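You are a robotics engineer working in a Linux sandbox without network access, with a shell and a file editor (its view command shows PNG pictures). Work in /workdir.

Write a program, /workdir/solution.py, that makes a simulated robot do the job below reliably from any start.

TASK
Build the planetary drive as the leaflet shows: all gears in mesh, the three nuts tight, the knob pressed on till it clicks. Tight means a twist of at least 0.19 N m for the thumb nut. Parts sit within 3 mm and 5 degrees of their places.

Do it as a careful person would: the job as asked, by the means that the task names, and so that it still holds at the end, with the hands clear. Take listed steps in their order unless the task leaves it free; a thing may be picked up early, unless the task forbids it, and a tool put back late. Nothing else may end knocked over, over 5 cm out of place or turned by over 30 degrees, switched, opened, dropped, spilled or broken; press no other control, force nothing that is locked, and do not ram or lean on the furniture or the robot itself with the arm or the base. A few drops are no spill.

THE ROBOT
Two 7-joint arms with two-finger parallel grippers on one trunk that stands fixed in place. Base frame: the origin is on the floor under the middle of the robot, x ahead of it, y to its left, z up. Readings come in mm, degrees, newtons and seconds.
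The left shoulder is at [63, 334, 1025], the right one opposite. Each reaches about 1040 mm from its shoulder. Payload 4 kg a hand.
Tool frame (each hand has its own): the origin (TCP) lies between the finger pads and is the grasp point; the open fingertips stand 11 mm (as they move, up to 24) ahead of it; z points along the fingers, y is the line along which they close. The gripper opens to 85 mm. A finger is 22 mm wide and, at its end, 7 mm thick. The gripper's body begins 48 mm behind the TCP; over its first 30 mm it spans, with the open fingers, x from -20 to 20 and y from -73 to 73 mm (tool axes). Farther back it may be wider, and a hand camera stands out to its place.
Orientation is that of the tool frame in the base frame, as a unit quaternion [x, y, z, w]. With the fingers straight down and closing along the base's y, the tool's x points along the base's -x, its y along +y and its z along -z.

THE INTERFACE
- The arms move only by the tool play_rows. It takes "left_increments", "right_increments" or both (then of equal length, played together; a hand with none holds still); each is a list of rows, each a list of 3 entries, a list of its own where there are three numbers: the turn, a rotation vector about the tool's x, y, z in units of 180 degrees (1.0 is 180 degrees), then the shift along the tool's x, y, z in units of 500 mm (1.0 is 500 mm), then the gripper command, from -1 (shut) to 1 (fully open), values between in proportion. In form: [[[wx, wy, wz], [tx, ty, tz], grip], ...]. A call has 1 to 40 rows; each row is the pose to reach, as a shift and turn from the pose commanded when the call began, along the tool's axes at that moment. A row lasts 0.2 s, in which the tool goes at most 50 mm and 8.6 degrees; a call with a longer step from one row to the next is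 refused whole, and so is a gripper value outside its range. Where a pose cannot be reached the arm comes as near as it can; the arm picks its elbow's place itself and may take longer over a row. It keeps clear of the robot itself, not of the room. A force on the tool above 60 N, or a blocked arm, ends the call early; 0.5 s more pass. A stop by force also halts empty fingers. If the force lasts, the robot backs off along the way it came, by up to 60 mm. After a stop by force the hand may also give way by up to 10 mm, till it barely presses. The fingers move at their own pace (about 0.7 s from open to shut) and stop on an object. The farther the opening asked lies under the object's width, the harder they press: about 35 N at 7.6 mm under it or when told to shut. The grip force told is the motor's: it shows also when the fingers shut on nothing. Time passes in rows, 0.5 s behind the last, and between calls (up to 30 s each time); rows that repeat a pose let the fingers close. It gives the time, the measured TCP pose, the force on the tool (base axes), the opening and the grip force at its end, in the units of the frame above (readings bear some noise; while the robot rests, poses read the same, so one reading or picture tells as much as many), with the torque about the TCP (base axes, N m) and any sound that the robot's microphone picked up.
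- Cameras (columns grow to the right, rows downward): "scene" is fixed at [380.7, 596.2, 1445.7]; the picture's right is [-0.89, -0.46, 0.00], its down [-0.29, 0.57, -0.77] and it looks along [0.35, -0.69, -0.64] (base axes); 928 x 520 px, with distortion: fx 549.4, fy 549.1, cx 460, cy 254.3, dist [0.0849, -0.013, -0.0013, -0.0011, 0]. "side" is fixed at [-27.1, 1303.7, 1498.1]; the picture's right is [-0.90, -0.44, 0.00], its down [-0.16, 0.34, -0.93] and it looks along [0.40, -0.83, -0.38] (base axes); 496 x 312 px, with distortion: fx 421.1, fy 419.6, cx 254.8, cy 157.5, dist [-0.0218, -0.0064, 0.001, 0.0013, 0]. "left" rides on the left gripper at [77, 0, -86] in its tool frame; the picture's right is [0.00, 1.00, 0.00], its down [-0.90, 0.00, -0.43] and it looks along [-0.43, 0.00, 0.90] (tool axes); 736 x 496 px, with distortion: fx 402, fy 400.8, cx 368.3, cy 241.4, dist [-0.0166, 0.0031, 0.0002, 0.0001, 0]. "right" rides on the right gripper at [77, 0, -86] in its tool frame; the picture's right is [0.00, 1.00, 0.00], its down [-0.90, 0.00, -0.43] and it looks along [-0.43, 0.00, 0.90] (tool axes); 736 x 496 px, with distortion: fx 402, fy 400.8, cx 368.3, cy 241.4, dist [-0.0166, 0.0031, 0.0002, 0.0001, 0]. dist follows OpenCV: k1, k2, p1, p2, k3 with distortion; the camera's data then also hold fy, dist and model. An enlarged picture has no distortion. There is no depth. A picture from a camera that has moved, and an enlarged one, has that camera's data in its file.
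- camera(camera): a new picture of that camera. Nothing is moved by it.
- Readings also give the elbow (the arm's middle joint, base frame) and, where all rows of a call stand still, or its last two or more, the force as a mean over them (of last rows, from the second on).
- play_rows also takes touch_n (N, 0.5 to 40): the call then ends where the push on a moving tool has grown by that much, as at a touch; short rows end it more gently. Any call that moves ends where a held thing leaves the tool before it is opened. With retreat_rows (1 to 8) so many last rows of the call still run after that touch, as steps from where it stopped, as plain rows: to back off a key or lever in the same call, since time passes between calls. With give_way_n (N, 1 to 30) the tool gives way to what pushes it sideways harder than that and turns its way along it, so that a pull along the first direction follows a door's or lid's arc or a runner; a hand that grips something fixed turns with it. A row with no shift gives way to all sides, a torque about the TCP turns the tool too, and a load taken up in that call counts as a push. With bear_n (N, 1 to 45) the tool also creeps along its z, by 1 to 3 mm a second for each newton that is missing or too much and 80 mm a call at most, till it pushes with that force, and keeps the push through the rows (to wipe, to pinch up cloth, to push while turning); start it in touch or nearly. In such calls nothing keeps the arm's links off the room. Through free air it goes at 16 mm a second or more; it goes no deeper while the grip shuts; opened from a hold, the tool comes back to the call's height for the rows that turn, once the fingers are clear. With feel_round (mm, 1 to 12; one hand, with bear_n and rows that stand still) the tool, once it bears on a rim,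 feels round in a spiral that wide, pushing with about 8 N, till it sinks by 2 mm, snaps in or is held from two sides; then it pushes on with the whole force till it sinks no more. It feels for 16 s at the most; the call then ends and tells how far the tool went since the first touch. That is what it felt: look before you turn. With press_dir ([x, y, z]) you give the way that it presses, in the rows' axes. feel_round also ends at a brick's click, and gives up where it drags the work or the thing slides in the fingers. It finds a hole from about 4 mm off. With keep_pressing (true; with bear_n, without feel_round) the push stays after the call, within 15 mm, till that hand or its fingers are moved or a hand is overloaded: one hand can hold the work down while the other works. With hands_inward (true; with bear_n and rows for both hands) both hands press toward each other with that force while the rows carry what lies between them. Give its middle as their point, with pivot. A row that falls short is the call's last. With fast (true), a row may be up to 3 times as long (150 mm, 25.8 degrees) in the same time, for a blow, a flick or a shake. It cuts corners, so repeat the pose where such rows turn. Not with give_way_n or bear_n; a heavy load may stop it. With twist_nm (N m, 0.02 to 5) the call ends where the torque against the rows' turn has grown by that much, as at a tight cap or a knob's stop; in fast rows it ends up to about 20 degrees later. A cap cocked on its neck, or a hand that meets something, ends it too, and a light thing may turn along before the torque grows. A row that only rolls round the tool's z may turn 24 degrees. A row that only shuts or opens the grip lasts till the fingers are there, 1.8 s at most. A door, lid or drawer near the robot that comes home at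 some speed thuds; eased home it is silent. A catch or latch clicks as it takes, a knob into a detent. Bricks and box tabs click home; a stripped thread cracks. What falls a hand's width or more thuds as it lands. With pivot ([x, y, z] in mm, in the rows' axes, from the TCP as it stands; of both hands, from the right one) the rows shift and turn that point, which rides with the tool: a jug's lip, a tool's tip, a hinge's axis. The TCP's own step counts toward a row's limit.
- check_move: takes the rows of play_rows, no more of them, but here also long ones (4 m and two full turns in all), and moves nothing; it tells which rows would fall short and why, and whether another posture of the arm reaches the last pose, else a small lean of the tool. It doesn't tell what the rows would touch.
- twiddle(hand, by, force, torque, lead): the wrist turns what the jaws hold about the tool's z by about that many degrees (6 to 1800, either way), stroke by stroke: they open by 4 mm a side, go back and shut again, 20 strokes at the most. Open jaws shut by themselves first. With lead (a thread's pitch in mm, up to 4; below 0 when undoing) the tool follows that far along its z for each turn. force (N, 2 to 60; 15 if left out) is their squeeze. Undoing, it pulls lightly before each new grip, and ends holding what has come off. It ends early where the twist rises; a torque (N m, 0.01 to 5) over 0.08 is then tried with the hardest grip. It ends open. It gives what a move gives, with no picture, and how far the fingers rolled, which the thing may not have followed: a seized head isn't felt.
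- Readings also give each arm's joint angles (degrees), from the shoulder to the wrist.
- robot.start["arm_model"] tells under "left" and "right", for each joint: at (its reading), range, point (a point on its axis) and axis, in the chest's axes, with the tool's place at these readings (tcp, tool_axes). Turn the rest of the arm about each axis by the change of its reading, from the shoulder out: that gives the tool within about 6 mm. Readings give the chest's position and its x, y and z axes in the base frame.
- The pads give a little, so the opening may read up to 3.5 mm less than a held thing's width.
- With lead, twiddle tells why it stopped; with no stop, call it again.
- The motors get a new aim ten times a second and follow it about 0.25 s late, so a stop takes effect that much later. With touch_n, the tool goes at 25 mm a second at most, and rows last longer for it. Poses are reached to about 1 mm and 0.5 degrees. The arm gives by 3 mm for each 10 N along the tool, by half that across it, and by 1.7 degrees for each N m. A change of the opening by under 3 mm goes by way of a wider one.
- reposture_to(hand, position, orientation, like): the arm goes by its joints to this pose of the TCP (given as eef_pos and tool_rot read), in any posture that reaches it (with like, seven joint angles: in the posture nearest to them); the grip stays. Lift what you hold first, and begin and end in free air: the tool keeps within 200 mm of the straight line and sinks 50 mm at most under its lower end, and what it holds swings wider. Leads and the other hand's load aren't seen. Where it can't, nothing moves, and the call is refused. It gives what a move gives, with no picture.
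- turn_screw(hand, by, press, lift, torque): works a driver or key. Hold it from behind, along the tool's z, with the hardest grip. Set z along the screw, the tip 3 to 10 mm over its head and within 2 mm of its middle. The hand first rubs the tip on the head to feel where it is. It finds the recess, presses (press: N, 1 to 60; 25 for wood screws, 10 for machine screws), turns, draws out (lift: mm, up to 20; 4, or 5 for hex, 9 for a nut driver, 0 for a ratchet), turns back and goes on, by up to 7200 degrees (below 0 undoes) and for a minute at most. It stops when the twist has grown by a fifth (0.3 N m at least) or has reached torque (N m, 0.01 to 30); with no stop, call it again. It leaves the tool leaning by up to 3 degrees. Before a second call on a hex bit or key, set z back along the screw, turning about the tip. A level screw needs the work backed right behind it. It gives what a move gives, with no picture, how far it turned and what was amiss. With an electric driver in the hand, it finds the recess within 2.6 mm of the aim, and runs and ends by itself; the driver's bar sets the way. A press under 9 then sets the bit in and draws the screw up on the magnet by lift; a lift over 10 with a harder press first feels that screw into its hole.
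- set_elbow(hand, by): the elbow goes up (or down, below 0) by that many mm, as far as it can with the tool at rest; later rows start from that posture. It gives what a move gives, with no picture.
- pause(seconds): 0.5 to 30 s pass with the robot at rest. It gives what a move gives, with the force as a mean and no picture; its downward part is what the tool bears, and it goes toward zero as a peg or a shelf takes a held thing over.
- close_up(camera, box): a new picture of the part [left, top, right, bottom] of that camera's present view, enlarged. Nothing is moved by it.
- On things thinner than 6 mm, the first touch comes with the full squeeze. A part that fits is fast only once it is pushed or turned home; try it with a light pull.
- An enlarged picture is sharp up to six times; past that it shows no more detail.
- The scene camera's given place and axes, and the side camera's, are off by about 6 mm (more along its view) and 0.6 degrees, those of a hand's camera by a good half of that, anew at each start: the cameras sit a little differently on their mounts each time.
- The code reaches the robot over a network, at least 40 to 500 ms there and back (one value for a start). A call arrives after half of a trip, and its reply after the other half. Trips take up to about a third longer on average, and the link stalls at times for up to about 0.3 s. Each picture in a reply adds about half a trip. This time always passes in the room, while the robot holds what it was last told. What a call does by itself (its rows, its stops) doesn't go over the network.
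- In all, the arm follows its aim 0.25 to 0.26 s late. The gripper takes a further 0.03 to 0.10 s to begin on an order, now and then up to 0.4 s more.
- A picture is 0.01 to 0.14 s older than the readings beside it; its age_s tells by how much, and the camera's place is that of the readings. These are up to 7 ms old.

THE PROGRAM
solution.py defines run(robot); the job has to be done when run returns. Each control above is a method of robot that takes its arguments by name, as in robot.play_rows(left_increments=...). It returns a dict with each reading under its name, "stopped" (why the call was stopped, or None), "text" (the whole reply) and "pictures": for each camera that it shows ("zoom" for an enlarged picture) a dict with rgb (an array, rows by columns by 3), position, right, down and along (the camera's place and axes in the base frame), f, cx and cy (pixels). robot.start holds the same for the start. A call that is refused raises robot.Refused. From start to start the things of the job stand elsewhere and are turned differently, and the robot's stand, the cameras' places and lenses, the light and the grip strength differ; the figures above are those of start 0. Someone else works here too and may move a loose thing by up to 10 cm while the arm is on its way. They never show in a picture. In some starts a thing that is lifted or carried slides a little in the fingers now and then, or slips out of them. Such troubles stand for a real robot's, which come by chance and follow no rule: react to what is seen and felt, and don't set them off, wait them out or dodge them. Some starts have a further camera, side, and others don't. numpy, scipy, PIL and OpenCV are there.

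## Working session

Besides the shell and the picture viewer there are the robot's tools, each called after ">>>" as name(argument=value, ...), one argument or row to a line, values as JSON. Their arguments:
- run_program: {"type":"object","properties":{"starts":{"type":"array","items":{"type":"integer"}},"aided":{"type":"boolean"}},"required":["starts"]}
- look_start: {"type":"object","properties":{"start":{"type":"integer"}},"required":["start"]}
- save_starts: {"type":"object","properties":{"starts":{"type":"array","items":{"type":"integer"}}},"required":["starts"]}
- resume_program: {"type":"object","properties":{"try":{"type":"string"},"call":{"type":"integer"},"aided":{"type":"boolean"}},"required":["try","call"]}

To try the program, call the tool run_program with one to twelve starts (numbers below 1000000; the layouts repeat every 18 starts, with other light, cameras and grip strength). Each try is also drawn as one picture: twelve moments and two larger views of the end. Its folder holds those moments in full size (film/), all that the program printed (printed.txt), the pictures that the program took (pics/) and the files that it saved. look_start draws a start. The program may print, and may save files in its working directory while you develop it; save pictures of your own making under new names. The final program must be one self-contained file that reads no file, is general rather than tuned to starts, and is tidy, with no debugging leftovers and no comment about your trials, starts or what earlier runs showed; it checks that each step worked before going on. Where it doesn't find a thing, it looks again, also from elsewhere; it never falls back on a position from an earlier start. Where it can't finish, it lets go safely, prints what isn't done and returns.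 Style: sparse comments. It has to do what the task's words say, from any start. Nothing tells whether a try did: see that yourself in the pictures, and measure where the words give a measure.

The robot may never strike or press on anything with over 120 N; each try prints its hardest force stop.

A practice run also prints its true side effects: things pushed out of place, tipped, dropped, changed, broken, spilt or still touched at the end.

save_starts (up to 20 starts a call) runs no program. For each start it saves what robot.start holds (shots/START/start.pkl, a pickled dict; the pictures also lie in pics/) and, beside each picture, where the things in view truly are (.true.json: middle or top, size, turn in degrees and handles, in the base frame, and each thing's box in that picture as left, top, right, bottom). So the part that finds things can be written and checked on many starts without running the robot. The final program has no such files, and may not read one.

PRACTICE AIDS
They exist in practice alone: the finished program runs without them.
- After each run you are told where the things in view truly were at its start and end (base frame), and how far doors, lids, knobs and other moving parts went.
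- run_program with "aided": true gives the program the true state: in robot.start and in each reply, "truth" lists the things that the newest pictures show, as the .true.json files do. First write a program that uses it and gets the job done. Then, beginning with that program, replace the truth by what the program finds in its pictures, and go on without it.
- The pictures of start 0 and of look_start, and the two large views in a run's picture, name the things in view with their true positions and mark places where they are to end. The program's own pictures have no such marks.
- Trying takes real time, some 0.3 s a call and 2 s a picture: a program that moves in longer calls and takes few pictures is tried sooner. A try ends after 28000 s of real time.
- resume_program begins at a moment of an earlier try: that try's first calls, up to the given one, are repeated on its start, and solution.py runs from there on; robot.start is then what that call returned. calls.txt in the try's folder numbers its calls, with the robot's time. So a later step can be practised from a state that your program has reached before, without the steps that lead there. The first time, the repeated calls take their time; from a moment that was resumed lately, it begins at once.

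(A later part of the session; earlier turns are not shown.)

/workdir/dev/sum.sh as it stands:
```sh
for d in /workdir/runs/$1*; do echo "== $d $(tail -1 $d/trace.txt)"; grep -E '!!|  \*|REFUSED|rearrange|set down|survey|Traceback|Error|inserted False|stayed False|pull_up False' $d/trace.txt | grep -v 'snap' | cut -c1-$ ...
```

>>> run_program(
  starts=[0,1,2,3,4,5,9,10,11],
)

```text
start 0: the program ran to its end; ended at 672 s after 281 calls; force stops 0; side effects: none; picture: runs/015_start0/film.png
truly, at the start (base frame, mm): drive base middle [721.0, -102.0, 783.0], turned -83.0 degrees; brass bush middle [656.0, -514.0, 746.0], turned -176.0 degrees; planet gear middle [600.0, 239.0, 755.0], turned 155.0 degrees; brass bush middle [566.0, -261.0, 748.0], turned 59.0 degrees; planet gear middle [578.0, -40.0, 747.0], turned -94.0 degrees; brass bush middle [535.0, -207.0, 748.0], turned -119.0 degrees; planet gear middle [880.0, 164.0, 747.0], turned 167.0 degrees; sun gear middle [528.0, -470.0, 762.0], turned -45.0 degrees; ring gear middle [723.0, 95.0, 755.0], turned -86.0 degrees; gear cover middle [759.0, -443.0, 756.0], turned -73.0 degrees; thumb nut middle [696.0, -319.0, 755.0], turned -129.0 degrees; thumb nut middle [566.0, -149.0, 747.0], turned -112.0 degrees; thumb nut middle [561.0, -304.0, 747.0], turned -90.0 degrees; hand knob middle [583.0, 144.0, 758.0], turned 143.0 degrees; sun gear board middle [706.0, -369.0, 744.0], turned -90.0 degrees; ring gear board middle [692.0, 140.0, 744.0], turned -86.0 degrees
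truly, at the end (base frame, mm): drive base middle [721.0, -102.0, 783.0], turned -83.0 degrees; brass bush middle [656.0, -514.0, 746.0], turned -176.0 degrees; planet gear middle [600.0, 239.0, 755.0], turned 155.0 degrees; brass bush middle [566.0, -261.0, 748.0], turned 59.0 degrees; planet gear middle [578.0, -40.0, 747.0], turned -94.0 degrees; brass bush middle [535.0, -207.0, 748.0], turned -119.0 degrees; planet gear middle [880.0, 164.0, 747.0], turned 167.0 degrees; sun gear middle [528.0, -470.0, 762.0], turned -45.0 degrees; ring gear middle [723.0, 95.0, 755.0], turned -86.0 degrees; gear cover middle [759.0, -443.0, 756.0], turned -73.0 degrees; thumb nut middle [696.0, -319.0, 755.0], turned -129.0 degrees; thumb nut middle [566.0, -149.0, 747.0], turned -112.0 degrees; thumb nut middle [561.0, -304.0, 747.0], turned -90.0 degrees; hand knob middle [583.0, 144.0, 758.0], turned 143.0 degrees; knurled nut middle [636.0, 550.0, 830.0], turned -90.0 degrees; rack jaw middle [670.0, 540.0, 817.0], turned 90.0 degrees
Setback: the fingers have no room at the brass bush.
Setback: the fingers have no room at the brass bush.
Setback: the fingers have no room at the brass bush.
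Setback: the fingers have no room at the brass bush.
Setback: the fingers have no room at the brass bush.
Stopped: too many setbacks.
Not done: brass bush, brass bush, brass bush, planet gear, planet gear, planet gear, sun gear, ring gear, gear cover, thumb nut, thumb nut, thumb nut, hand knob.

start 1: the program ran to its end; ended at 726 s after 348 calls; force stops 0; side effects: none; picture: runs/015_start1/film.png
truly, at the start (base frame, mm): drive base middle [732.0, -110.0, 783.0], turned -90.0 degrees; brass bush middle [622.0, -336.0, 756.0], turned -23.0 degrees; planet gear middle [881.0, 183.0, 747.0], turned -8.0 degrees; brass bush middle [573.0, -512.0, 748.0], turned -25.0 degrees; planet gear middle [584.0, 111.0, 753.0], turned 0.0 degrees; brass bush middle [768.0, -299.0, 756.0], turned 135.0 degrees; planet gear middle [614.0, 207.0, 755.0], turned -157.0 degrees; sun gear middle [572.0, -90.0, 762.0], turned -147.0 degrees; ring gear middle [744.0, 63.0, 755.0], turned 176.0 degrees; gear cover middle [793.0, -435.0, 756.0], turned 93.0 degrees; thumb nut middle [557.0, -258.0, 747.0], turned 167.0 degrees; thumb nut middle [565.0, -192.0, 747.0], turned -114.0 degrees; thumb nut middle [655.0, -218.0, 751.0], turned 16.0 degrees; hand knob middle [573.0, 54.0, 750.0], turned -174.0 degrees; sun gear board middle [707.0, -355.0, 744.0], turned -90.0 degrees; ring gear board middle [707.0, 135.0, 744.0], turned -90.0 degrees
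truly, at the end (base frame, mm): drive base middle [732.0, -110.0, 783.0], turned -90.0 degrees; brass bush middle [773.0, -110.0, 806.0], turned 108.0 degrees; planet gear middle [881.0, 183.0, 747.0], turned -8.0 degrees; brass bush middle [712.0, -75.0, 806.0], turned 26.0 degrees; planet gear middle [584.0, 111.0, 753.0], turned 0.0 degrees; brass bush middle [725.0, -89.0, 804.0], turned -9.0 degrees; planet gear middle [614.0, 207.0, 755.0], turned -157.0 degrees; sun gear middle [572.0, -90.0, 762.0], turned -147.0 degrees; ring gear middle [744.0, 63.0, 755.0], turned 176.0 degrees; gear cover middle [793.0, -435.0, 756.0], turned 93.0 degrees; thumb nut middle [557.0, -258.0, 747.0], turned 167.0 degrees; thumb nut middle [565.0, -192.0, 747.0], turned -114.0 degrees; thumb nut middle [655.0, -218.0, 750.0], turned 15.0 degrees; hand knob middle [573.0, 54.0, 750.0], turned -174.0 degrees; knurled nut middle [636.0, 550.0, 830.0], turned -90.0 degrees; rack jaw middle [670.0, 540.0, 817.0], turned 90.0 degrees
Setback: the brass bush can't be brought to its place as it is held.
Setback: the right arm was stopped: stopped in row 9 (right hand): the held thing left the tool; the commanded pose is now the measured one.
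Setback: the fingers have no room at the brass bush.
Setback: the fingers have no room at the brass bush.
Setback: the fingers have no room at the brass bush.
Setback: the fingers have no room at the brass bush.
Setback: the fingers have no room at the brass bush.
Stopped: too many setbacks.
Not done: brass bush, planet gear, planet gear, planet gear, sun gear, ring gear, gear cover, thumb nut, thumb nut, thumb nut, hand knob.

start 2: the program ran to its end; ended at 746 s after 431 calls; force stops 2, the hardest at 73 N; side effects: none; picture: runs/015_start2/film.png
truly, at the start (base frame, mm): drive base middle [736.0, -73.0, 783.0], turned -94.0 degrees; brass bush middle [612.0, -47.0, 748.0], turned -34.0 degrees; planet gear middle [892.0, 279.0, 747.0], turned -166.0 degrees; brass bush middle [569.0, -130.0, 748.0], turned 167.0 degrees; planet gear middle [743.0, 295.0, 755.0], turned -112.0 degrees; brass bush middle [553.0, -241.0, 748.0], turned -53.0 degrees; planet gear middle [572.0, 270.0, 753.0], turned 52.0 degrees; sun gear middle [597.0, 12.0, 762.0], turned -37.0 degrees; ring gear middle [719.0, 147.0, 755.0], turned -91.0 degrees; gear cover middle [730.0, -391.0, 756.0], turned -177.0 degrees; thumb nut middle [569.0, -338.0, 747.0], turned 77.0 degrees; thumb nut middle [634.0, -221.0, 755.0], turned -102.0 degrees; thumb nut middle [683.0, -256.0, 755.0], turned -7.0 degrees; hand knob middle [563.0, 116.0, 753.0], turned -73.0 degrees; ring gear board middle [692.0, 195.0, 744.0], turned -91.0 degrees; sun gear board middle [707.0, -305.0, 744.0], turned -90.0 degrees
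truly, at the end (base frame, mm): drive base middle [557.0, -13.0, 783.0], turned -41.0 degrees; brass bush middle [517.0, -5.0, 806.0], turned 29.0 degrees; planet gear middle [582.0, 18.0, 805.0], turned -118.0 degrees; brass bush middle [583.0, 18.0, 806.0], turned -114.0 degrees; planet gear middle [570.0, -50.0, 805.0], turned -47.0 degrees; brass bush middle [570.0, -50.0, 806.0], turned -20.0 degrees; planet gear middle [517.0, -6.0, 805.0], turned 76.0 degrees; sun gear middle [557.0, -13.0, 820.0], turned 140.0 degrees; ring gear middle [557.0, -14.0, 805.0], turned -14.0 degrees; gear cover middle [557.0, -12.0, 823.0], turned -41.0 degrees; thumb nut middle [584.0, 18.0, 832.0], turned -173.0 degrees; thumb nut middle [634.0, -221.0, 755.0], turned -102.0 degrees; thumb nut middle [683.0, -256.0, 755.0], turned -7.0 degrees; hand knob middle [563.0, 116.0, 753.0], turned -73.0 degrees; sun gear board middle [707.0, -305.0, 744.0], turned -90.0 degrees; rack jaw middle [670.0, 590.0, 817.0], turned 90.0 degrees
Setback: no planet gear lies where one seemed to.
Setback: the thumb nut doesn't sit right.
Setback: the right arm was stopped: stopped in row 7 (right hand): the arm was blocked; the commanded pose is now the measured one.
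Setback: the right arm was stopped: stopped in row 4 (right hand): the force on the tool passed its limit at 71 N (the readings are from after the stop); the commanded pose is now the measured one.
Setback: the right arm was stopped: stopped in row 3 (right hand): the force on the tool passed its limit at 73 N (the readings are from after the stop); the commanded pose is now the measured one.
Setback: the right arm was stopped: stopped in row 2 (right hand): the arm was blocked (hand on something outside); the commanded pose is now the measured one.
Stopped: too many setbacks.
Not done: thumb nut, thumb nut, thumb nut, hand knob.

start 3: the program ran to its end; ended at 1385 s after 798 calls; force stops 0; side effects: none; picture: runs/015_start3/film.png
truly, at the start (base frame, mm): drive base middle [717.0, -109.0, 783.0], turned -94.0 degrees; brass bush middle [769.0, -222.0, 756.0], turned -45.0 degrees; planet gear middle [826.0, 253.0, 753.0], turned 76.0 degrees; brass bush middle [568.0, -390.0, 748.0], turned -144.0 degrees; planet gear middle [563.0, 105.0, 747.0], turned -2.0 degrees; brass bush middle [822.0, -279.0, 756.0], turned -152.0 degrees; planet gear middle [562.0, 272.0, 747.0], turned 84.0 degrees; sun gear middle [592.0, -54.0, 762.0], turned 163.0 degrees; ring gear middle [735.0, 88.0, 755.0], turned -90.0 degrees; gear cover middle [752.0, -398.0, 756.0], turned -88.0 degrees; thumb nut middle [737.0, -299.0, 755.0], turned -176.0 degrees; thumb nut middle [725.0, -513.0, 747.0], turned -66.0 degrees; thumb nut middle [562.0, -129.0, 747.0], turned -119.0 degrees; hand knob middle [582.0, -228.0, 750.0], turned 72.0 degrees; sun gear board middle [715.0, -344.0, 744.0], turned -88.0 degrees; ring gear board middle [707.0,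 135.0, 744.0], turned -90.0 degrees
truly, at the end (base frame, mm): drive base middle [717.0, -109.0, 783.0], turned -94.0 degrees; brass bush middle [699.0, -73.0, 806.0], turned -48.0 degrees; planet gear middle [757.0, -112.0, 805.0], turned 67.0 degrees; brass bush middle [695.0, -143.0, 806.0], turned -143.0 degrees; planet gear middle [694.0, -143.0, 805.0], turned -52.0 degrees; brass bush middle [757.0, -112.0, 806.0], turned -159.0 degrees; planet gear middle [700.0, -73.0, 805.0], turned 44.0 degrees; sun gear middle [717.0, -109.0, 820.0], turned 145.0 degrees; ring gear middle [717.0, -110.0, 805.0], turned -69.0 degrees; gear cover middle [716.0, -110.0, 823.0], turned -94.0 degrees; thumb nut middle [737.0, -299.0, 755.0], turned -176.0 degrees; thumb nut middle [757.0, -112.0, 826.0], turned 14.0 degrees; thumb nut middle [562.0, -129.0, 747.0], turned -119.0 degrees; hand knob middle [582.0, -228.0, 750.0], turned 72.0 degrees; knurled nut middle [636.0, 550.0, 830.0], turned -90.0 degrees; rack jaw middle [670.0, 540.0, 817.0], turned 90.0 degrees
Setback: the thumb nut is not tight.
Setback: the thumb nut is not tight.
Setback: the thumb nut is not tight.
Setback: the thumb nut is not tight.
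Setback: the thumb nut is not tight.
Stopped: too many setbacks.
Not done: thumb nut, thumb nut, thumb nut, hand knob.

start 4: the program ran to its end; ended at 994 s after 499 calls; force stops 0; side effects: none; picture: runs/015_start4/film.png
truly, at the start (base frame, mm): drive base middle [561.0, 552.0, 783.0], turned -43.0 degrees; brass bush middle [813.0, 221.0, 748.0], turned 88.0 degrees; planet gear middle [147.0, 732.0, 747.0], turned -151.0 degrees; brass bush middle [557.0, 379.0, 756.0], turned -68.0 degrees; planet gear middle [477.0, 942.0, 747.0], turned -91.0 degrees; brass bush middle [501.0, 450.0, 748.0], turned 169.0 degrees; planet gear middle [289.0, 895.0, 747.0], turned 129.0 degrees; sun gear middle [479.0, 392.0, 762.0], turned 20.0 degrees; ring gear middle [369.0, 634.0, 755.0], turned 137.0 degrees; gear cover middle [776.0, 333.0, 756.0], turned -47.0 degrees; thumb nut middle [439.0, 447.0, 747.0], turned -90.0 degrees; thumb nut middle [859.0, 441.0, 747.0], turned 25.0 degrees; thumb nut middle [704.0, 146.0, 747.0], turned 162.0 degrees; hand knob middle [284.0, 719.0, 758.0], turned 122.0 degrees; door middle [334.0, -334.0, 999.0], turned to 0.0 degrees (shut 0.0, open 100.0); ring gear board middle [369.0, 701.0, 744.0], turned -45.0 degrees
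truly, at the end (base frame, mm): drive base middle [561.0, 552.0, 783.0], turned -43.0 degrees; brass bush middle [813.0, 221.0, 748.0], turned 88.0 degrees; planet gear middle [147.0, 732.0, 747.0], turned -151.0 degrees; brass bush middle [387.0, 496.0, 746.0], turned -165.0 degrees; planet gear middle [477.0, 942.0, 747.0], turned -91.0 degrees; brass bush middle [501.0, 450.0, 748.0], turned 169.0 degrees; planet gear middle [289.0, 895.0, 747.0], turned 129.0 degrees; sun gear middle [479.0, 392.0, 762.0], turned 20.0 degrees; ring gear middle [369.0, 634.0, 755.0], turned 137.0 degrees; gear cover middle [776.0, 333.0, 756.0], turned -47.0 degrees; thumb nut middle [439.0, 447.0, 747.0], turned -90.0 degrees; thumb nut middle [859.0, 441.0, 747.0], turned 25.0 degrees; thumb nut middle [704.0, 146.0, 747.0], turned 162.0 degrees; hand knob middle [284.0, 719.0, 758.0], turned 122.0 degrees; door middle [334.0, -334.0, 999.0], turned to 0.0 degrees (shut 0.0, open 100.0); new pinion middle [189.0, 839.0, 754.0], turned -45.0 degrees
truly, parts that move: door turns from 0 (shut) to 100 (open) degrees: 0 at the start, 0 to 0 on the way, 0 at the end
Setback: the brass bush doesn't sit right.
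Setback: the brass bush won't lie so that it can be mounted.
Setback: the brass bush won't lie so that it can be mounted.
Setback: the brass bush won't lie so that it can be mounted.
Setback: the brass bush won't lie so that it can be mounted.
Stopped: too many setbacks.
Not done: brass bush, brass bush, brass bush, planet gear, planet gear, planet gear, sun gear, ring gear, gear cover, thumb nut, thumb nut, thumb nut, hand knob.

start 5: the program ran to its end; ended at 1757 s after 825 calls; force stops 0; side effects: none; picture: runs/015_start5/film.png
truly, at the start (base frame, mm): drive base middle [731.0, -94.0, 783.0], turned -89.0 degrees; brass bush middle [602.0, -108.0, 748.0], turned 54.0 degrees; planet gear middle [856.0, 256.0, 747.0], turned -52.0 degrees; brass bush middle [569.0, -315.0, 748.0], turned 92.0 degrees; planet gear middle [673.0, 249.0, 755.0], turned -90.0 degrees; brass bush middle [537.0, -373.0, 748.0], turned -18.0 degrees; planet gear middle [560.0, 257.0, 755.0], turned -148.0 degrees; sun gear middle [586.0, -204.0, 762.0], turned -21.0 degrees; ring gear middle [701.0, 104.0, 755.0], turned -90.0 degrees; gear cover middle [742.0, -410.0, 756.0], turned -90.0 degrees; thumb nut middle [590.0, -275.0, 750.0], turned 134.0 degrees; thumb nut middle [889.0, -376.0, 747.0], turned 6.0 degrees; thumb nut middle [674.0, -297.0, 755.0], turned 118.0 degrees; hand knob middle [615.0, -41.0, 750.0], turned 110.0 degrees; sun gear board middle [707.0, -355.0, 744.0], turned -90.0 degrees; ring gear board middle [673.0, 151.0, 744.0], turned -90.0 degrees
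truly, at the end (base frame, mm): drive base middle [731.0, -95.0, 783.0], turned -90.0 degrees; brass bush middle [711.0, -60.0, 806.0], turned 56.0 degrees; planet gear middle [771.0, -95.0, 805.0], turned -120.0 degrees; brass bush middle [771.0, -95.0, 806.0], turned -173.0 degrees; planet gear middle [711.0, -131.0, 805.0], turned -72.0 degrees; brass bush middle [710.0, -130.0, 806.0], turned -21.0 degrees; planet gear middle [711.0, -61.0, 805.0], turned -72.0 degrees; sun gear middle [731.0, -95.0, 820.0], turned -60.0 degrees; ring gear middle [731.0, -95.0, 805.0], turned -30.0 degrees; gear cover middle [731.0, -95.0, 823.0], turned -91.0 degrees; thumb nut middle [590.0, -275.0, 750.0], turned 134.0 degrees; thumb nut middle [772.0, -95.0, 826.0], turned -84.0 degrees; hand knob middle [615.0, -41.0, 750.0], turned 110.0 degrees; knurled nut middle [636.0, 550.0, 830.0], turned -90.0 degrees; rack jaw middle [670.0, 540.0, 817.0], turned 90.0 degrees; shaft bracket middle [677.0, 550.0, 823.0], turned -90.0 degrees
Setback: the thumb nut is not tight.
Setback: the thumb nut is not tight.
Setback: the thumb nut is not tight.
Setback: the thumb nut is not tight.
Setback: the thumb nut is not tight.
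Stopped: too many setbacks.
Not done: thumb nut, thumb nut, thumb nut, hand knob.

start 9: the program ran to its end; ended at 245 s after 98 calls; force stops 0; side effects: none; picture: runs/015_start9/film.png
truly, at the start (base frame, mm): drive base middle [660.0, -206.0, 783.0], turned 16.0 degrees; brass bush middle [837.0, -354.0, 746.0], turned -97.0 degrees; planet gear middle [956.0, 71.0, 747.0], turned 65.0 degrees; brass bush middle [562.0, -521.0, 748.0], turned -58.0 degrees; planet gear middle [552.0, 61.0, 747.0], turned 47.0 degrees; brass bush middle [721.0, -605.0, 748.0], turned -20.0 degrees; planet gear middle [581.0, -30.0, 752.0], turned 58.0 degrees; sun gear middle [661.0, -347.0, 770.0], turned -107.0 degrees; ring gear middle [735.0, -12.0, 755.0], turned -90.0 degrees; gear cover middle [742.0, -510.0, 756.0], turned -90.0 degrees; thumb nut middle [618.0, -453.0, 755.0], turned -60.0 degrees; thumb nut middle [548.0, -338.0, 747.0], turned -96.0 degrees; thumb nut middle [733.0, -365.0, 755.0], turned -179.0 degrees; hand knob middle [521.0, -198.0, 750.0], turned -149.0 degrees; sun gear board middle [707.0, -455.0, 744.0], turned -90.0 degrees; ring gear board middle [707.0, 35.0, 744.0], turned -90.0 degrees
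truly, at the end (base frame, mm): drive base middle [660.0, -206.0, 783.0], turned 16.0 degrees; brass bush middle [837.0, -353.0, 746.0], turned -97.0 degrees; planet gear middle [956.0, 71.0, 747.0], turned 65.0 degrees; brass bush middle [562.0, -521.0, 748.0], turned -58.0 degrees; planet gear middle [552.0, 61.0, 747.0], turned 47.0 degrees; brass bush middle [721.0, -605.0, 748.0], turned -20.0 degrees; planet gear middle [581.0, -30.0, 752.0], turned 58.0 degrees; sun gear middle [661.0, -347.0, 770.0], turned -107.0 degrees; ring gear middle [735.0, -12.0, 755.0], turned -90.0 degrees; gear cover middle [742.0, -510.0, 756.0], turned -90.0 degrees; thumb nut middle [618.0, -453.0, 755.0], turned -60.0 degrees; thumb nut middle [548.0, -338.0, 747.0], turned -96.0 degrees; thumb nut middle [733.0, -365.0, 755.0], turned -179.0 degrees; hand knob middle [521.0, -198.0, 750.0], turned -149.0 degrees; knurled nut middle [636.0, 450.0, 830.0], turned -90.0 degrees; sun gear board middle [707.0, -455.0, 744.0], turned -90.0 degrees
Setback: the brass bush can't be brought to its place as it is held.
Setback: the brass bush can't be brought to its place as it is held.
Setback: the brass bush can't be brought to its place as it is held.
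Setback: the brass bush can't be brought to its place as it is held.
Setback: the brass bush can't be brought to its place as it is held.
Stopped: too many setbacks.
Not done: brass bush, brass bush, brass bush, planet gear, planet gear, planet gear, sun gear, ring gear, gear cover, thumb nut, thumb nut, thumb nut, hand knob.

start 10: the program ran to its end; ended at 1325 s after 817 calls; force stops 0; side effects: none; picture: runs/015_start10/film.png
truly, at the start (base frame, mm): drive base middle [595.0, 440.0, 783.0], turned -45.0 degrees; brass bush middle [706.0, 151.0, 756.0], turned 12.0 degrees; planet gear middle [351.0, 641.0, 755.0], turned 41.0 degrees; brass bush middle [526.0, 273.0, 748.0], turned -94.0 degrees; planet gear middle [528.0, 794.0, 747.0], turned 22.0 degrees; brass bush middle [728.0, 309.0, 756.0], turned -14.0 degrees; planet gear middle [480.0, 332.0, 747.0], turned 128.0 degrees; sun gear middle [760.0, 352.0, 770.0], turned -46.0 degrees; ring gear middle [447.0, 556.0, 755.0], turned -48.0 degrees; gear cover middle [870.0, 233.0, 756.0], turned 180.0 degrees; thumb nut middle [768.0, 73.0, 750.0], turned 8.0 degrees; thumb nut middle [662.0, 283.0, 755.0], turned 122.0 degrees; thumb nut middle [674.0, 222.0, 755.0], turned 14.0 degrees; hand knob middle [557.0, 313.0, 750.0], turned -166.0 degrees; ring gear board middle [395.0, 572.0, 744.0], turned -48.0 degrees; leaflet middle [743.0, 587.0, 873.0], turned -45.0 degrees
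truly, at the end (base frame, mm): drive base middle [595.0, 440.0, 783.0], turned -45.0 degrees; brass bush middle [556.0, 450.0, 806.0], turned 0.0 degrees; planet gear middle [557.0, 450.0, 805.0], turned 44.0 degrees; brass bush middle [606.0, 400.0, 806.0], turned -100.0 degrees; planet gear middle [606.0, 401.0, 805.0], turned -3.0 degrees; brass bush middle [624.0, 468.0, 806.0], turned -14.0 degrees; planet gear middle [624.0, 468.0, 805.0], turned 117.0 degrees; sun gear middle [595.0, 440.0, 820.0], turned -45.0 degrees; ring gear middle [596.0, 440.0, 805.0], turned 6.0 degrees; gear cover middle [595.0, 439.0, 823.0], turned -165.0 degrees; thumb nut middle [768.0, 73.0, 750.0], turned 8.0 degrees; thumb nut middle [662.0, 283.0, 755.0], turned 122.0 degrees; thumb nut middle [624.0, 468.0, 826.0], turned 71.0 degrees; hand knob middle [557.0, 313.0, 750.0], turned -166.0 degrees; spares tray middle [224.0, 733.0, 749.0], turned -45.0 degrees; door middle [369.0, -440.0, 999.0], turned to 0.0 degrees (shut 0.0, open 100.0)
truly, parts that move: door turns from 0 (shut) to 100 (open) degrees: 0 at the start, 0 to 0 on the way, 0 at the end
Setback: the fingers missed the planet gear.
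Setback: no planet gear lies where one seemed to.
Setback: the thumb nut is not tight.
Setback: the thumb nut is not tight.
Setback: the thumb nut is not tight.
Setback: the thumb nut is not tight.
Setback: the thumb nut is not tight.
Stopped: too many setbacks.
Not done: thumb nut, thumb nut, thumb nut, hand knob.

start 11: the program ran to its end; ended at 1478 s after 770 calls; force stops 0; side effects: none; picture: runs/015_start11/film.png
truly, at the start (base frame, mm): drive base middle [686.0, -167.0, 783.0], turned 95.0 degrees; brass bush middle [567.0, -195.0, 748.0], turned 163.0 degrees; planet gear middle [718.0, 196.0, 755.0], turned 133.0 degrees; brass bush middle [883.0, -426.0, 748.0], turned 39.0 degrees; planet gear middle [954.0, 143.0, 747.0], turned 139.0 degrees; brass bush middle [603.0, -341.0, 756.0], turned -65.0 degrees; planet gear middle [555.0, -95.0, 747.0], turned -1.0 degrees; sun gear middle [784.0, -388.0, 770.0], turned 44.0 degrees; ring gear middle [731.0, 33.0, 755.0], turned -89.0 degrees; gear cover middle [743.0, -525.0, 756.0], turned 172.0 degrees; thumb nut middle [535.0, -502.0, 747.0], turned -170.0 degrees; thumb nut middle [605.0, -268.0, 752.0], turned 0.0 degrees; thumb nut middle [708.0, -313.0, 755.0], turned 171.0 degrees; hand knob middle [560.0, 246.0, 750.0], turned -62.0 degrees; ring gear board middle [702.0, 80.0, 744.0], turned -89.0 degrees; sun gear board middle [694.0, -420.0, 744.0], turned -95.0 degrees
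truly, at the end (base frame, mm): drive base middle [654.0, -170.0, 783.0], turned 94.0 degrees; planet gear middle [613.0, -173.0, 805.0], turned -176.0 degrees; brass bush middle [613.0, -173.0, 806.0], turned 40.0 degrees; planet gear middle [676.0, -204.0, 805.0], turned 137.0 degrees; planet gear middle [671.0, -134.0, 805.0], turned -32.0 degrees; sun gear middle [653.0, -170.0, 820.0], turned 35.0 degrees; ring gear middle [653.0, -170.0, 805.0], turned -137.0 degrees; gear cover middle [653.0, -169.0, 823.0], turned -146.0 degrees; thumb nut middle [676.0, -204.0, 826.0], turned -128.0 degrees; thumb nut middle [613.0, -173.0, 832.0], turned -12.0 degrees; thumb nut middle [671.0, -134.0, 826.0], turned -11.0 degrees; hand knob middle [560.0, 246.0, 750.0], turned -62.0 degrees; knurled nut middle [636.0, 500.0, 830.0], turned -90.0 degrees; sun gear board middle [694.0, -420.0, 744.0], turned -95.0 degrees; shaft bracket middle [677.0, 500.0, 823.0], turned -90.0 degrees; rack jaw middle [670.0, 490.0, 817.0], turned 90.0 degrees
Setback: the thumb nut doesn't sit right.
Setback: the right arm was stopped: stopped in row 6 (right hand): the held thing left the tool; the commanded pose is now the measured one.
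Setback: no thumb nut lies where one seemed to.
Setback: the right arm was stopped: stopped in row 7 (right hand): the held thing left the tool; the commanded pose is now the measured one.
Setback: no thumb nut lies where one seemed to.
Stopped: too many setbacks.
Not done: thumb nut, hand knob.
```

```bash
cd /workdir; sh dev/sum.sh 015
```

```text
== /workdir/runs/015_start0 672 c281 END
184 c68 rearrange
271 c108 rearrange
317 c128 !! rearrange the fingers have no room at the brass bush
359 c146 rearrange
405 c166 !! rearrange the fingers have no room at the brass bush
447 c184 rearrange
491 c204 !! rearrange the fingers have no room at the brass bush
534 c222 rearrange
580 c242 !! rearrange the fingers have no room at the brass bush
623 c260 rearrange
667 c280 !! rearrange the fingers have no room at the brass bush
== /workdir/runs/015_start1 726 c348 END
159 c69 !! offer the brass bush can't be brought to its place as it is held
174 c76   set down True
252 c125   * play_rows None stopped in row 9 (right hand): the held thing left the tool; the commanded pose is now the measured one 
252 c125 !! move the right arm was stopped: stopped in row 9 (right hand): the held thing left the tool; the commanded pose is now the measured one
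340 c176 rearrange
384 c196 !! rearrange the fingers have no room at the brass bush
426 c214 rearrange
470 c234 !! rearrange the fingers have no room at the brass bush
507 c251 rearrange
549 c271 !! rearrange the fingers have no room at the brass bush
589 c289 rearrange
634 c309 !! rearrange the fingers have no room at the brass bush
674 c327 rearrange
720 c347 !! rearrange the fingers have no room at the brass bush
== /workdir/runs/015_start10 1325 c817 END
234 c131 !! carry_out the fingers missed the planet gear
264 c146 !! carry_out no planet gear lies where one seemed to
518 c311   stayed False 0
797 c420   pull_up False [0.13, 0.16, 0.16, 0.25, 0.16, 0.19, 0.17, 0.13, 0.07, -0.01, 0.09, 0.19, 0.26, 0.25, 0.2, 0.15] 30.6
826 c442   pull_up False [0.14, 0.04, 0.05, 0.1, 0.24, 0.18, 0.2, 0.18, 0.1, 0.06, 0.06, 0.12, 0.19, 0.28, 0.2, 0.21, 0.18] 30.9
859 c465   pull_up False [0.08, 0.13, 0.03, 0.09, 0.24, 0.17, 0.21, 0.14, 0.17, 0.17, 0.1, 0.09, 0.01, 0.08, 0.22, 0.21, 0.24, 0.14] 30.5
868 c472 !! tighten the thumb nut is not tight
906 c500   pull_up False [0.16, 0.21, 0.18, 0.23, 0.26, 0.17, 0.06, 0.07, 0.03, 0.14, 0.22, 0.23, 0.1, 0.19, 0.14, 0.11] 30.8
934 c523   pull_up False [0.1, 0.21, 0.22, 0.26, 0.22, 0.19, 0.19, 0.12, 0.02, -0.04, 0.12, 0.22, 0.33, 0.17, 0.19, 0.16, 0.2, 0.14] 31.0
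964 c547   pull_up False [-0.01, 0.19, 0.3, 0.19, 0.13, 0.2, 0.2, 0.13, 0.14, 0.08, 0.03, -0.01, 0.19, 0.25, 0.17, 0.18, 0.2, 0.19, 0.16] 30.6
974 c554 !! tighten the thumb nut is not tight
1016 c585   pull_up False [-0.07, -0.06, 0.26, 0.28, 0.19, 0.22, 0.19, 0.2, 0.08, 0.06, 0.05, 0.14, 0.2, 0.28, 0.3, 0.2, 0.23, 0.2, 0.14] 30.7
1050 c611   pull_up False [0.03, 0.05, 0.19, 0.27, 0.15, 0.26, 0.16, 0.25, 0.17, 0.01, 0.06, -0.07, 0.04, 0.2, 0.28, 0.22, 0.3, 0.14, 0.26, 0.15, 0.18
1085 c638   pull_up False [0.03, -0.0, 0.08, 0.23, 0.35, 0.13, 0.19, 0.27, 0.14, 0.19, 0.15, 0.08, 0.02, 0.03, 0.06, 0.24, 0.15, 0.23, 0.29, 0.21, 0.1
== /workdir/runs/015_start11 1478 c770 END
510 c316   stayed False 0
793 c436   pull_up False [0.23, 0.18, 0.09, 0.02, 0.04, 0.13, 0.18, 0.26, 0.32, 0.16, 0.26, 0.31, 0.2, 0.33, 0.22, 0.3, 0.22, 0.11, 0.27, 0.1] 42.3
869 c480   stayed False 0.76
1109 c571   pull_up False [0.15, 0.21, 0.22, 0.22, 0.2, 0.13, 0.16, 0.07, -0.02, 0.2, 0.13, 0.32, 0.2, 0.28, 0.35, 0.28, 0.16, 0.17, 0.2] 42.0
1166 c605 rearrange
1227 c634   set down False
1254 c646 rearrange
1282 c660   set down True
1313 c675   stayed False 0.66
1340 c697 !! confirm the thumb nut doesn't sit right
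1383 c717   * play_rows None stopped in row 6 (right hand): the held thing left the tool; the commanded pose is now the measured one 
1383 c717 !! move the right arm was stopped: stopped in row 6 (right hand): the held thing left the tool; the commanded pose is now the measured one
1419 c737 !! carry_out no thumb nut lies where one seemed to
1441 c749   * play_rows None stopped in row 7 (right hand): the held thing left the tool; the commanded pose is now the measured one 
== /workdir/runs/015_start2 746 c431 END
277 c139   inserted False [ 1.   -0.41 15.48]
429 c237 !! carry_out no planet gear lies where one seemed to
544 c313   stayed False 0.67
616 c355   stayed False 0
693 c404 !! confirm the thumb nut doesn't sit right
720 c418   * play_rows None stopped in row 7 (right hand): the arm was blocked; the commanded pose is now the measured one 
720 c418 !! move the right arm was stopped: stopped in row 7 (right hand): the arm was blocked; the commanded pose is now the measured one
725 c420   * play_rows None stopped in row 7 (right hand): the arm was blocked; the commanded pose is now the measured one 
729 c422   * play_rows None stopped in row 4 (right hand): the force on the tool passed its limit at 71 N (the readings are from after the 
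729 c422 !! move the right arm was stopped: stopped in row 4 (right hand): the force on the tool passed its limit at 71 N (the readings are from after
734 c425   * play_rows None stopped in row 3 (right hand): the force on the tool passed its limit at 73 N (the readings are from after the 
734 c425 !! move the right arm was stopped: stopped in row 3 (right hand): the force on the tool passed its limit at 73 N (the readings are from after
738 c427   * play_rows None stopped in row 2 (right hand): the arm was blocked (hand on something outside); the commanded pose is now the  
738 c427 !! move the right arm was stopped: stopped in row 2 (right hand): the arm was blocked (hand on something outside); the commanded pose is now 
== /workdir/runs/015_start3 1385 c798 END
827 c429   pull_up False [0.11, 0.08, 0.05, -0.05, 0.11, 0.12, 0.06, 0.13, 0.14, 0.14, 0.08, 0.1, 0.04, 0.02, -0.04, 0.14] 19.1
882 c456   pull_up False [0.15, 0.17, 0.05, 0.02, -0.02, -0.11, -0.02, 0.13, 0.19, 0.09, 0.08, 0.11, 0.08, 0.1, -0.02, -0.08] 19.7
925 c480   pull_up False [0.13, 0.1, 0.11, 0.12, 0.08, 0.02, 0.04, 0.06, 0.13, 0.17, 0.03, 0.1, 0.08, 0.03, -0.0, -0.03] 20.6
934 c487 !! tighten the thumb nut is not tight
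975 c515   pull_up False [0.19, 0.13, 0.21, 0.1, 0.08, -0.06, 0.03, -0.04, 0.08, 0.14, 0.12, 0.03, 0.09, 0.05, -0.01, -0.0] 20.0
1003 c536   pull_up False [0.1, 0.15, 0.14, 0.12, 0.05, 0.08, 0.03, 0.02, 0.09, 0.19, 0.22, 0.12, 0.09, 0.08, 0.05, 0.0] 19.9
1032 c557   pull_up False [0.12, 0.17, 0.2, 0.15, 0.11, 0.13, 0.02, 0.02, -0.01, 0.15, 0.14, 0.14, 0.14, 0.06, 0.11, 0.07] 20.1
1041 c564 !! tighten the thumb nut is not tight
1081 c591   pull_up False [0.02, 0.12, 0.16, 0.12, 0.13, 0.11, 0.1, 0.09, 0.01, 0.05, 0.17, 0.14, 0.07, 0.09, 0.06, 0.03] 19.3
1110 c612   pull_up False [-0.08, 0.15, 0.11, 0.15, 0.18, 0.08, -0.03, 0.04, -0.06, 0.08, 0.13, 0.16, 0.19, 0.11, 0.01, 0.07] 19.0
1140 c633   pull_up False [0.01, 0.11, 0.11, 0.16, 0.12, 0.1, 0.02, 0.03, 0.01, -0.02, 0.15, 0.19, 0.15, 0.15, 0.05, 0.05] 20.0
1149 c640 !! tighten the thumb nut is not tight
1189 c668   pull_up False [-0.03, 0.11, 0.19, 0.1, 0.13, 0.1, 0.07, 0.06, -0.05, -0.06, 0.16, 0.17, 0.14, 0.08, 0.15, 0.05] 20.0
1220 c689   pull_up False [-0.07, 0.03, 0.14, 0.15, 0.17, 0.16, 0.07, 0.01, 0.09, -0.04, 0.1, 0.14, 0.13, 0.14, 0.16, 0.07] 20.0
== /workdir/runs/015_start4 994 c499 END
123 c65 !! confirm the brass bush doesn't sit right
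140 c73 rearrange
172 c87   set down False
186 c94 rearrange
216 c111   set down False
230 c118 rearrange
258 c131   set down False
271 c138 rearrange
300 c152   set down False
314 c159 rearrange
342 c172   set down False
342 c172 !! carry_out the brass bush won't lie so that it can be mounted
359 c181 rearrange
391 c197   set down False
== /workdir/runs/015_start5 1757 c825 END
1019 c440   pull_up False [0.11, 0.07, 0.02, 0.06, 0.12, 0.24, 0.19, 0.16, 0.09, 0.08, 0.05, 0.06, -0.04, 0.15, 0.15, 0.17] 24.7
1058 c461   pull_up False [0.14, 0.11, -0.01, 0.04, -0.07, 0.15, 0.16, 0.24, 0.14, 0.1, 0.11, 0.05, 0.05, 0.01, 0.12, 0.19] 24.6
1108 c486   pull_up False [0.17, 0.13, 0.1, 0.15, 0.03, -0.01, 0.05, 0.3, 0.15, 0.32, 0.2, 0.09, 0.26, 0.08, 0.16, 0.11, 0.09, 0.06, 0.05, 0.2] 24.7
1119 c493 !! tighten the thumb nut is not tight
1182 c523   pull_up False [0.26, 0.18, 0.1, 0.04, 0.07, 0.0, 0.02, 0.21, 0.25, 0.15, 0.17, 0.12, 0.11, 0.06, -0.04, 0.15] 24.8
1224 c546   pull_up False [0.1, 0.16, 0.13, 0.12, 0.04, 0.04, -0.01, 0.23, 0.29, 0.24, 0.24, 0.11, 0.22, 0.21, -0.03, 0.08, -0.09, 0.02] 24.8
1267 c570   pull_up False [0.24, 0.19, 0.22, 0.13, 0.09, 0.06, -0.01, 0.05, 0.22, 0.25, 0.21, 0.16, 0.19, 0.15, 0.1, 0.06, -0.04, 0.26, 0.14] 24.3
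1278 c577 !! tighten the thumb nut is not tight
1328 c604   pull_up False [0.25, 0.22, 0.21, 0.07, 0.06, -0.01, 0.01, 0.21, 0.24, 0.22, 0.12, 0.12, 0.07, 0.02, -0.1, 0.09] 24.9
1382 c629   pull_up False [0.23, 0.17, 0.16, 0.04, 0.09, 0.07, 0.09, 0.23, 0.27, 0.21, 0.25, 0.14, 0.08, 0.12, 0.01, -0.04, 0.1] 24.3
1422 c653   pull_up False [0.25, 0.13, 0.26, 0.1, 0.13, 0.11, 0.12, -0.07, 0.04, 0.22, 0.19, 0.24, 0.08, 0.22, 0.11, 0.07, 0.08, 0.02, 0.07] 25.1
1434 c660 !! tighten the thumb nut is not tight
1494 c691   pull_up False [0.22, 0.17, 0.16, 0.13, 0.02, 0.07, 0.08, 0.11, 0.17, 0.19, 0.22, 0.15, 0.1, 0.12, 0.07, 0.09] 25.1
1534 c713   pull_up False [0.25, 0.25, 0.17, 0.16, 0.17, 0.08, 0.06, 0.04, 0.15, 0.13, 0.28, 0.19, 0.18, 0.22, 0.17, 0.11, -0.01] 24.6
== /workdir/runs/015_start9 245 c98 END
159 c62 rearrange
216 c87 !! set_down the brass bush can't be brought to its place as it is held
221 c89 !! set_down the brass bush can't be brought to its place as it is held
225 c91 !! set_down the brass bush can't be brought to its place as it is held
228 c92 !! set_down the brass bush can't be brought to its place as it is held
231 c93 !! set_down the brass bush can't be brought to its place as it is held
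```

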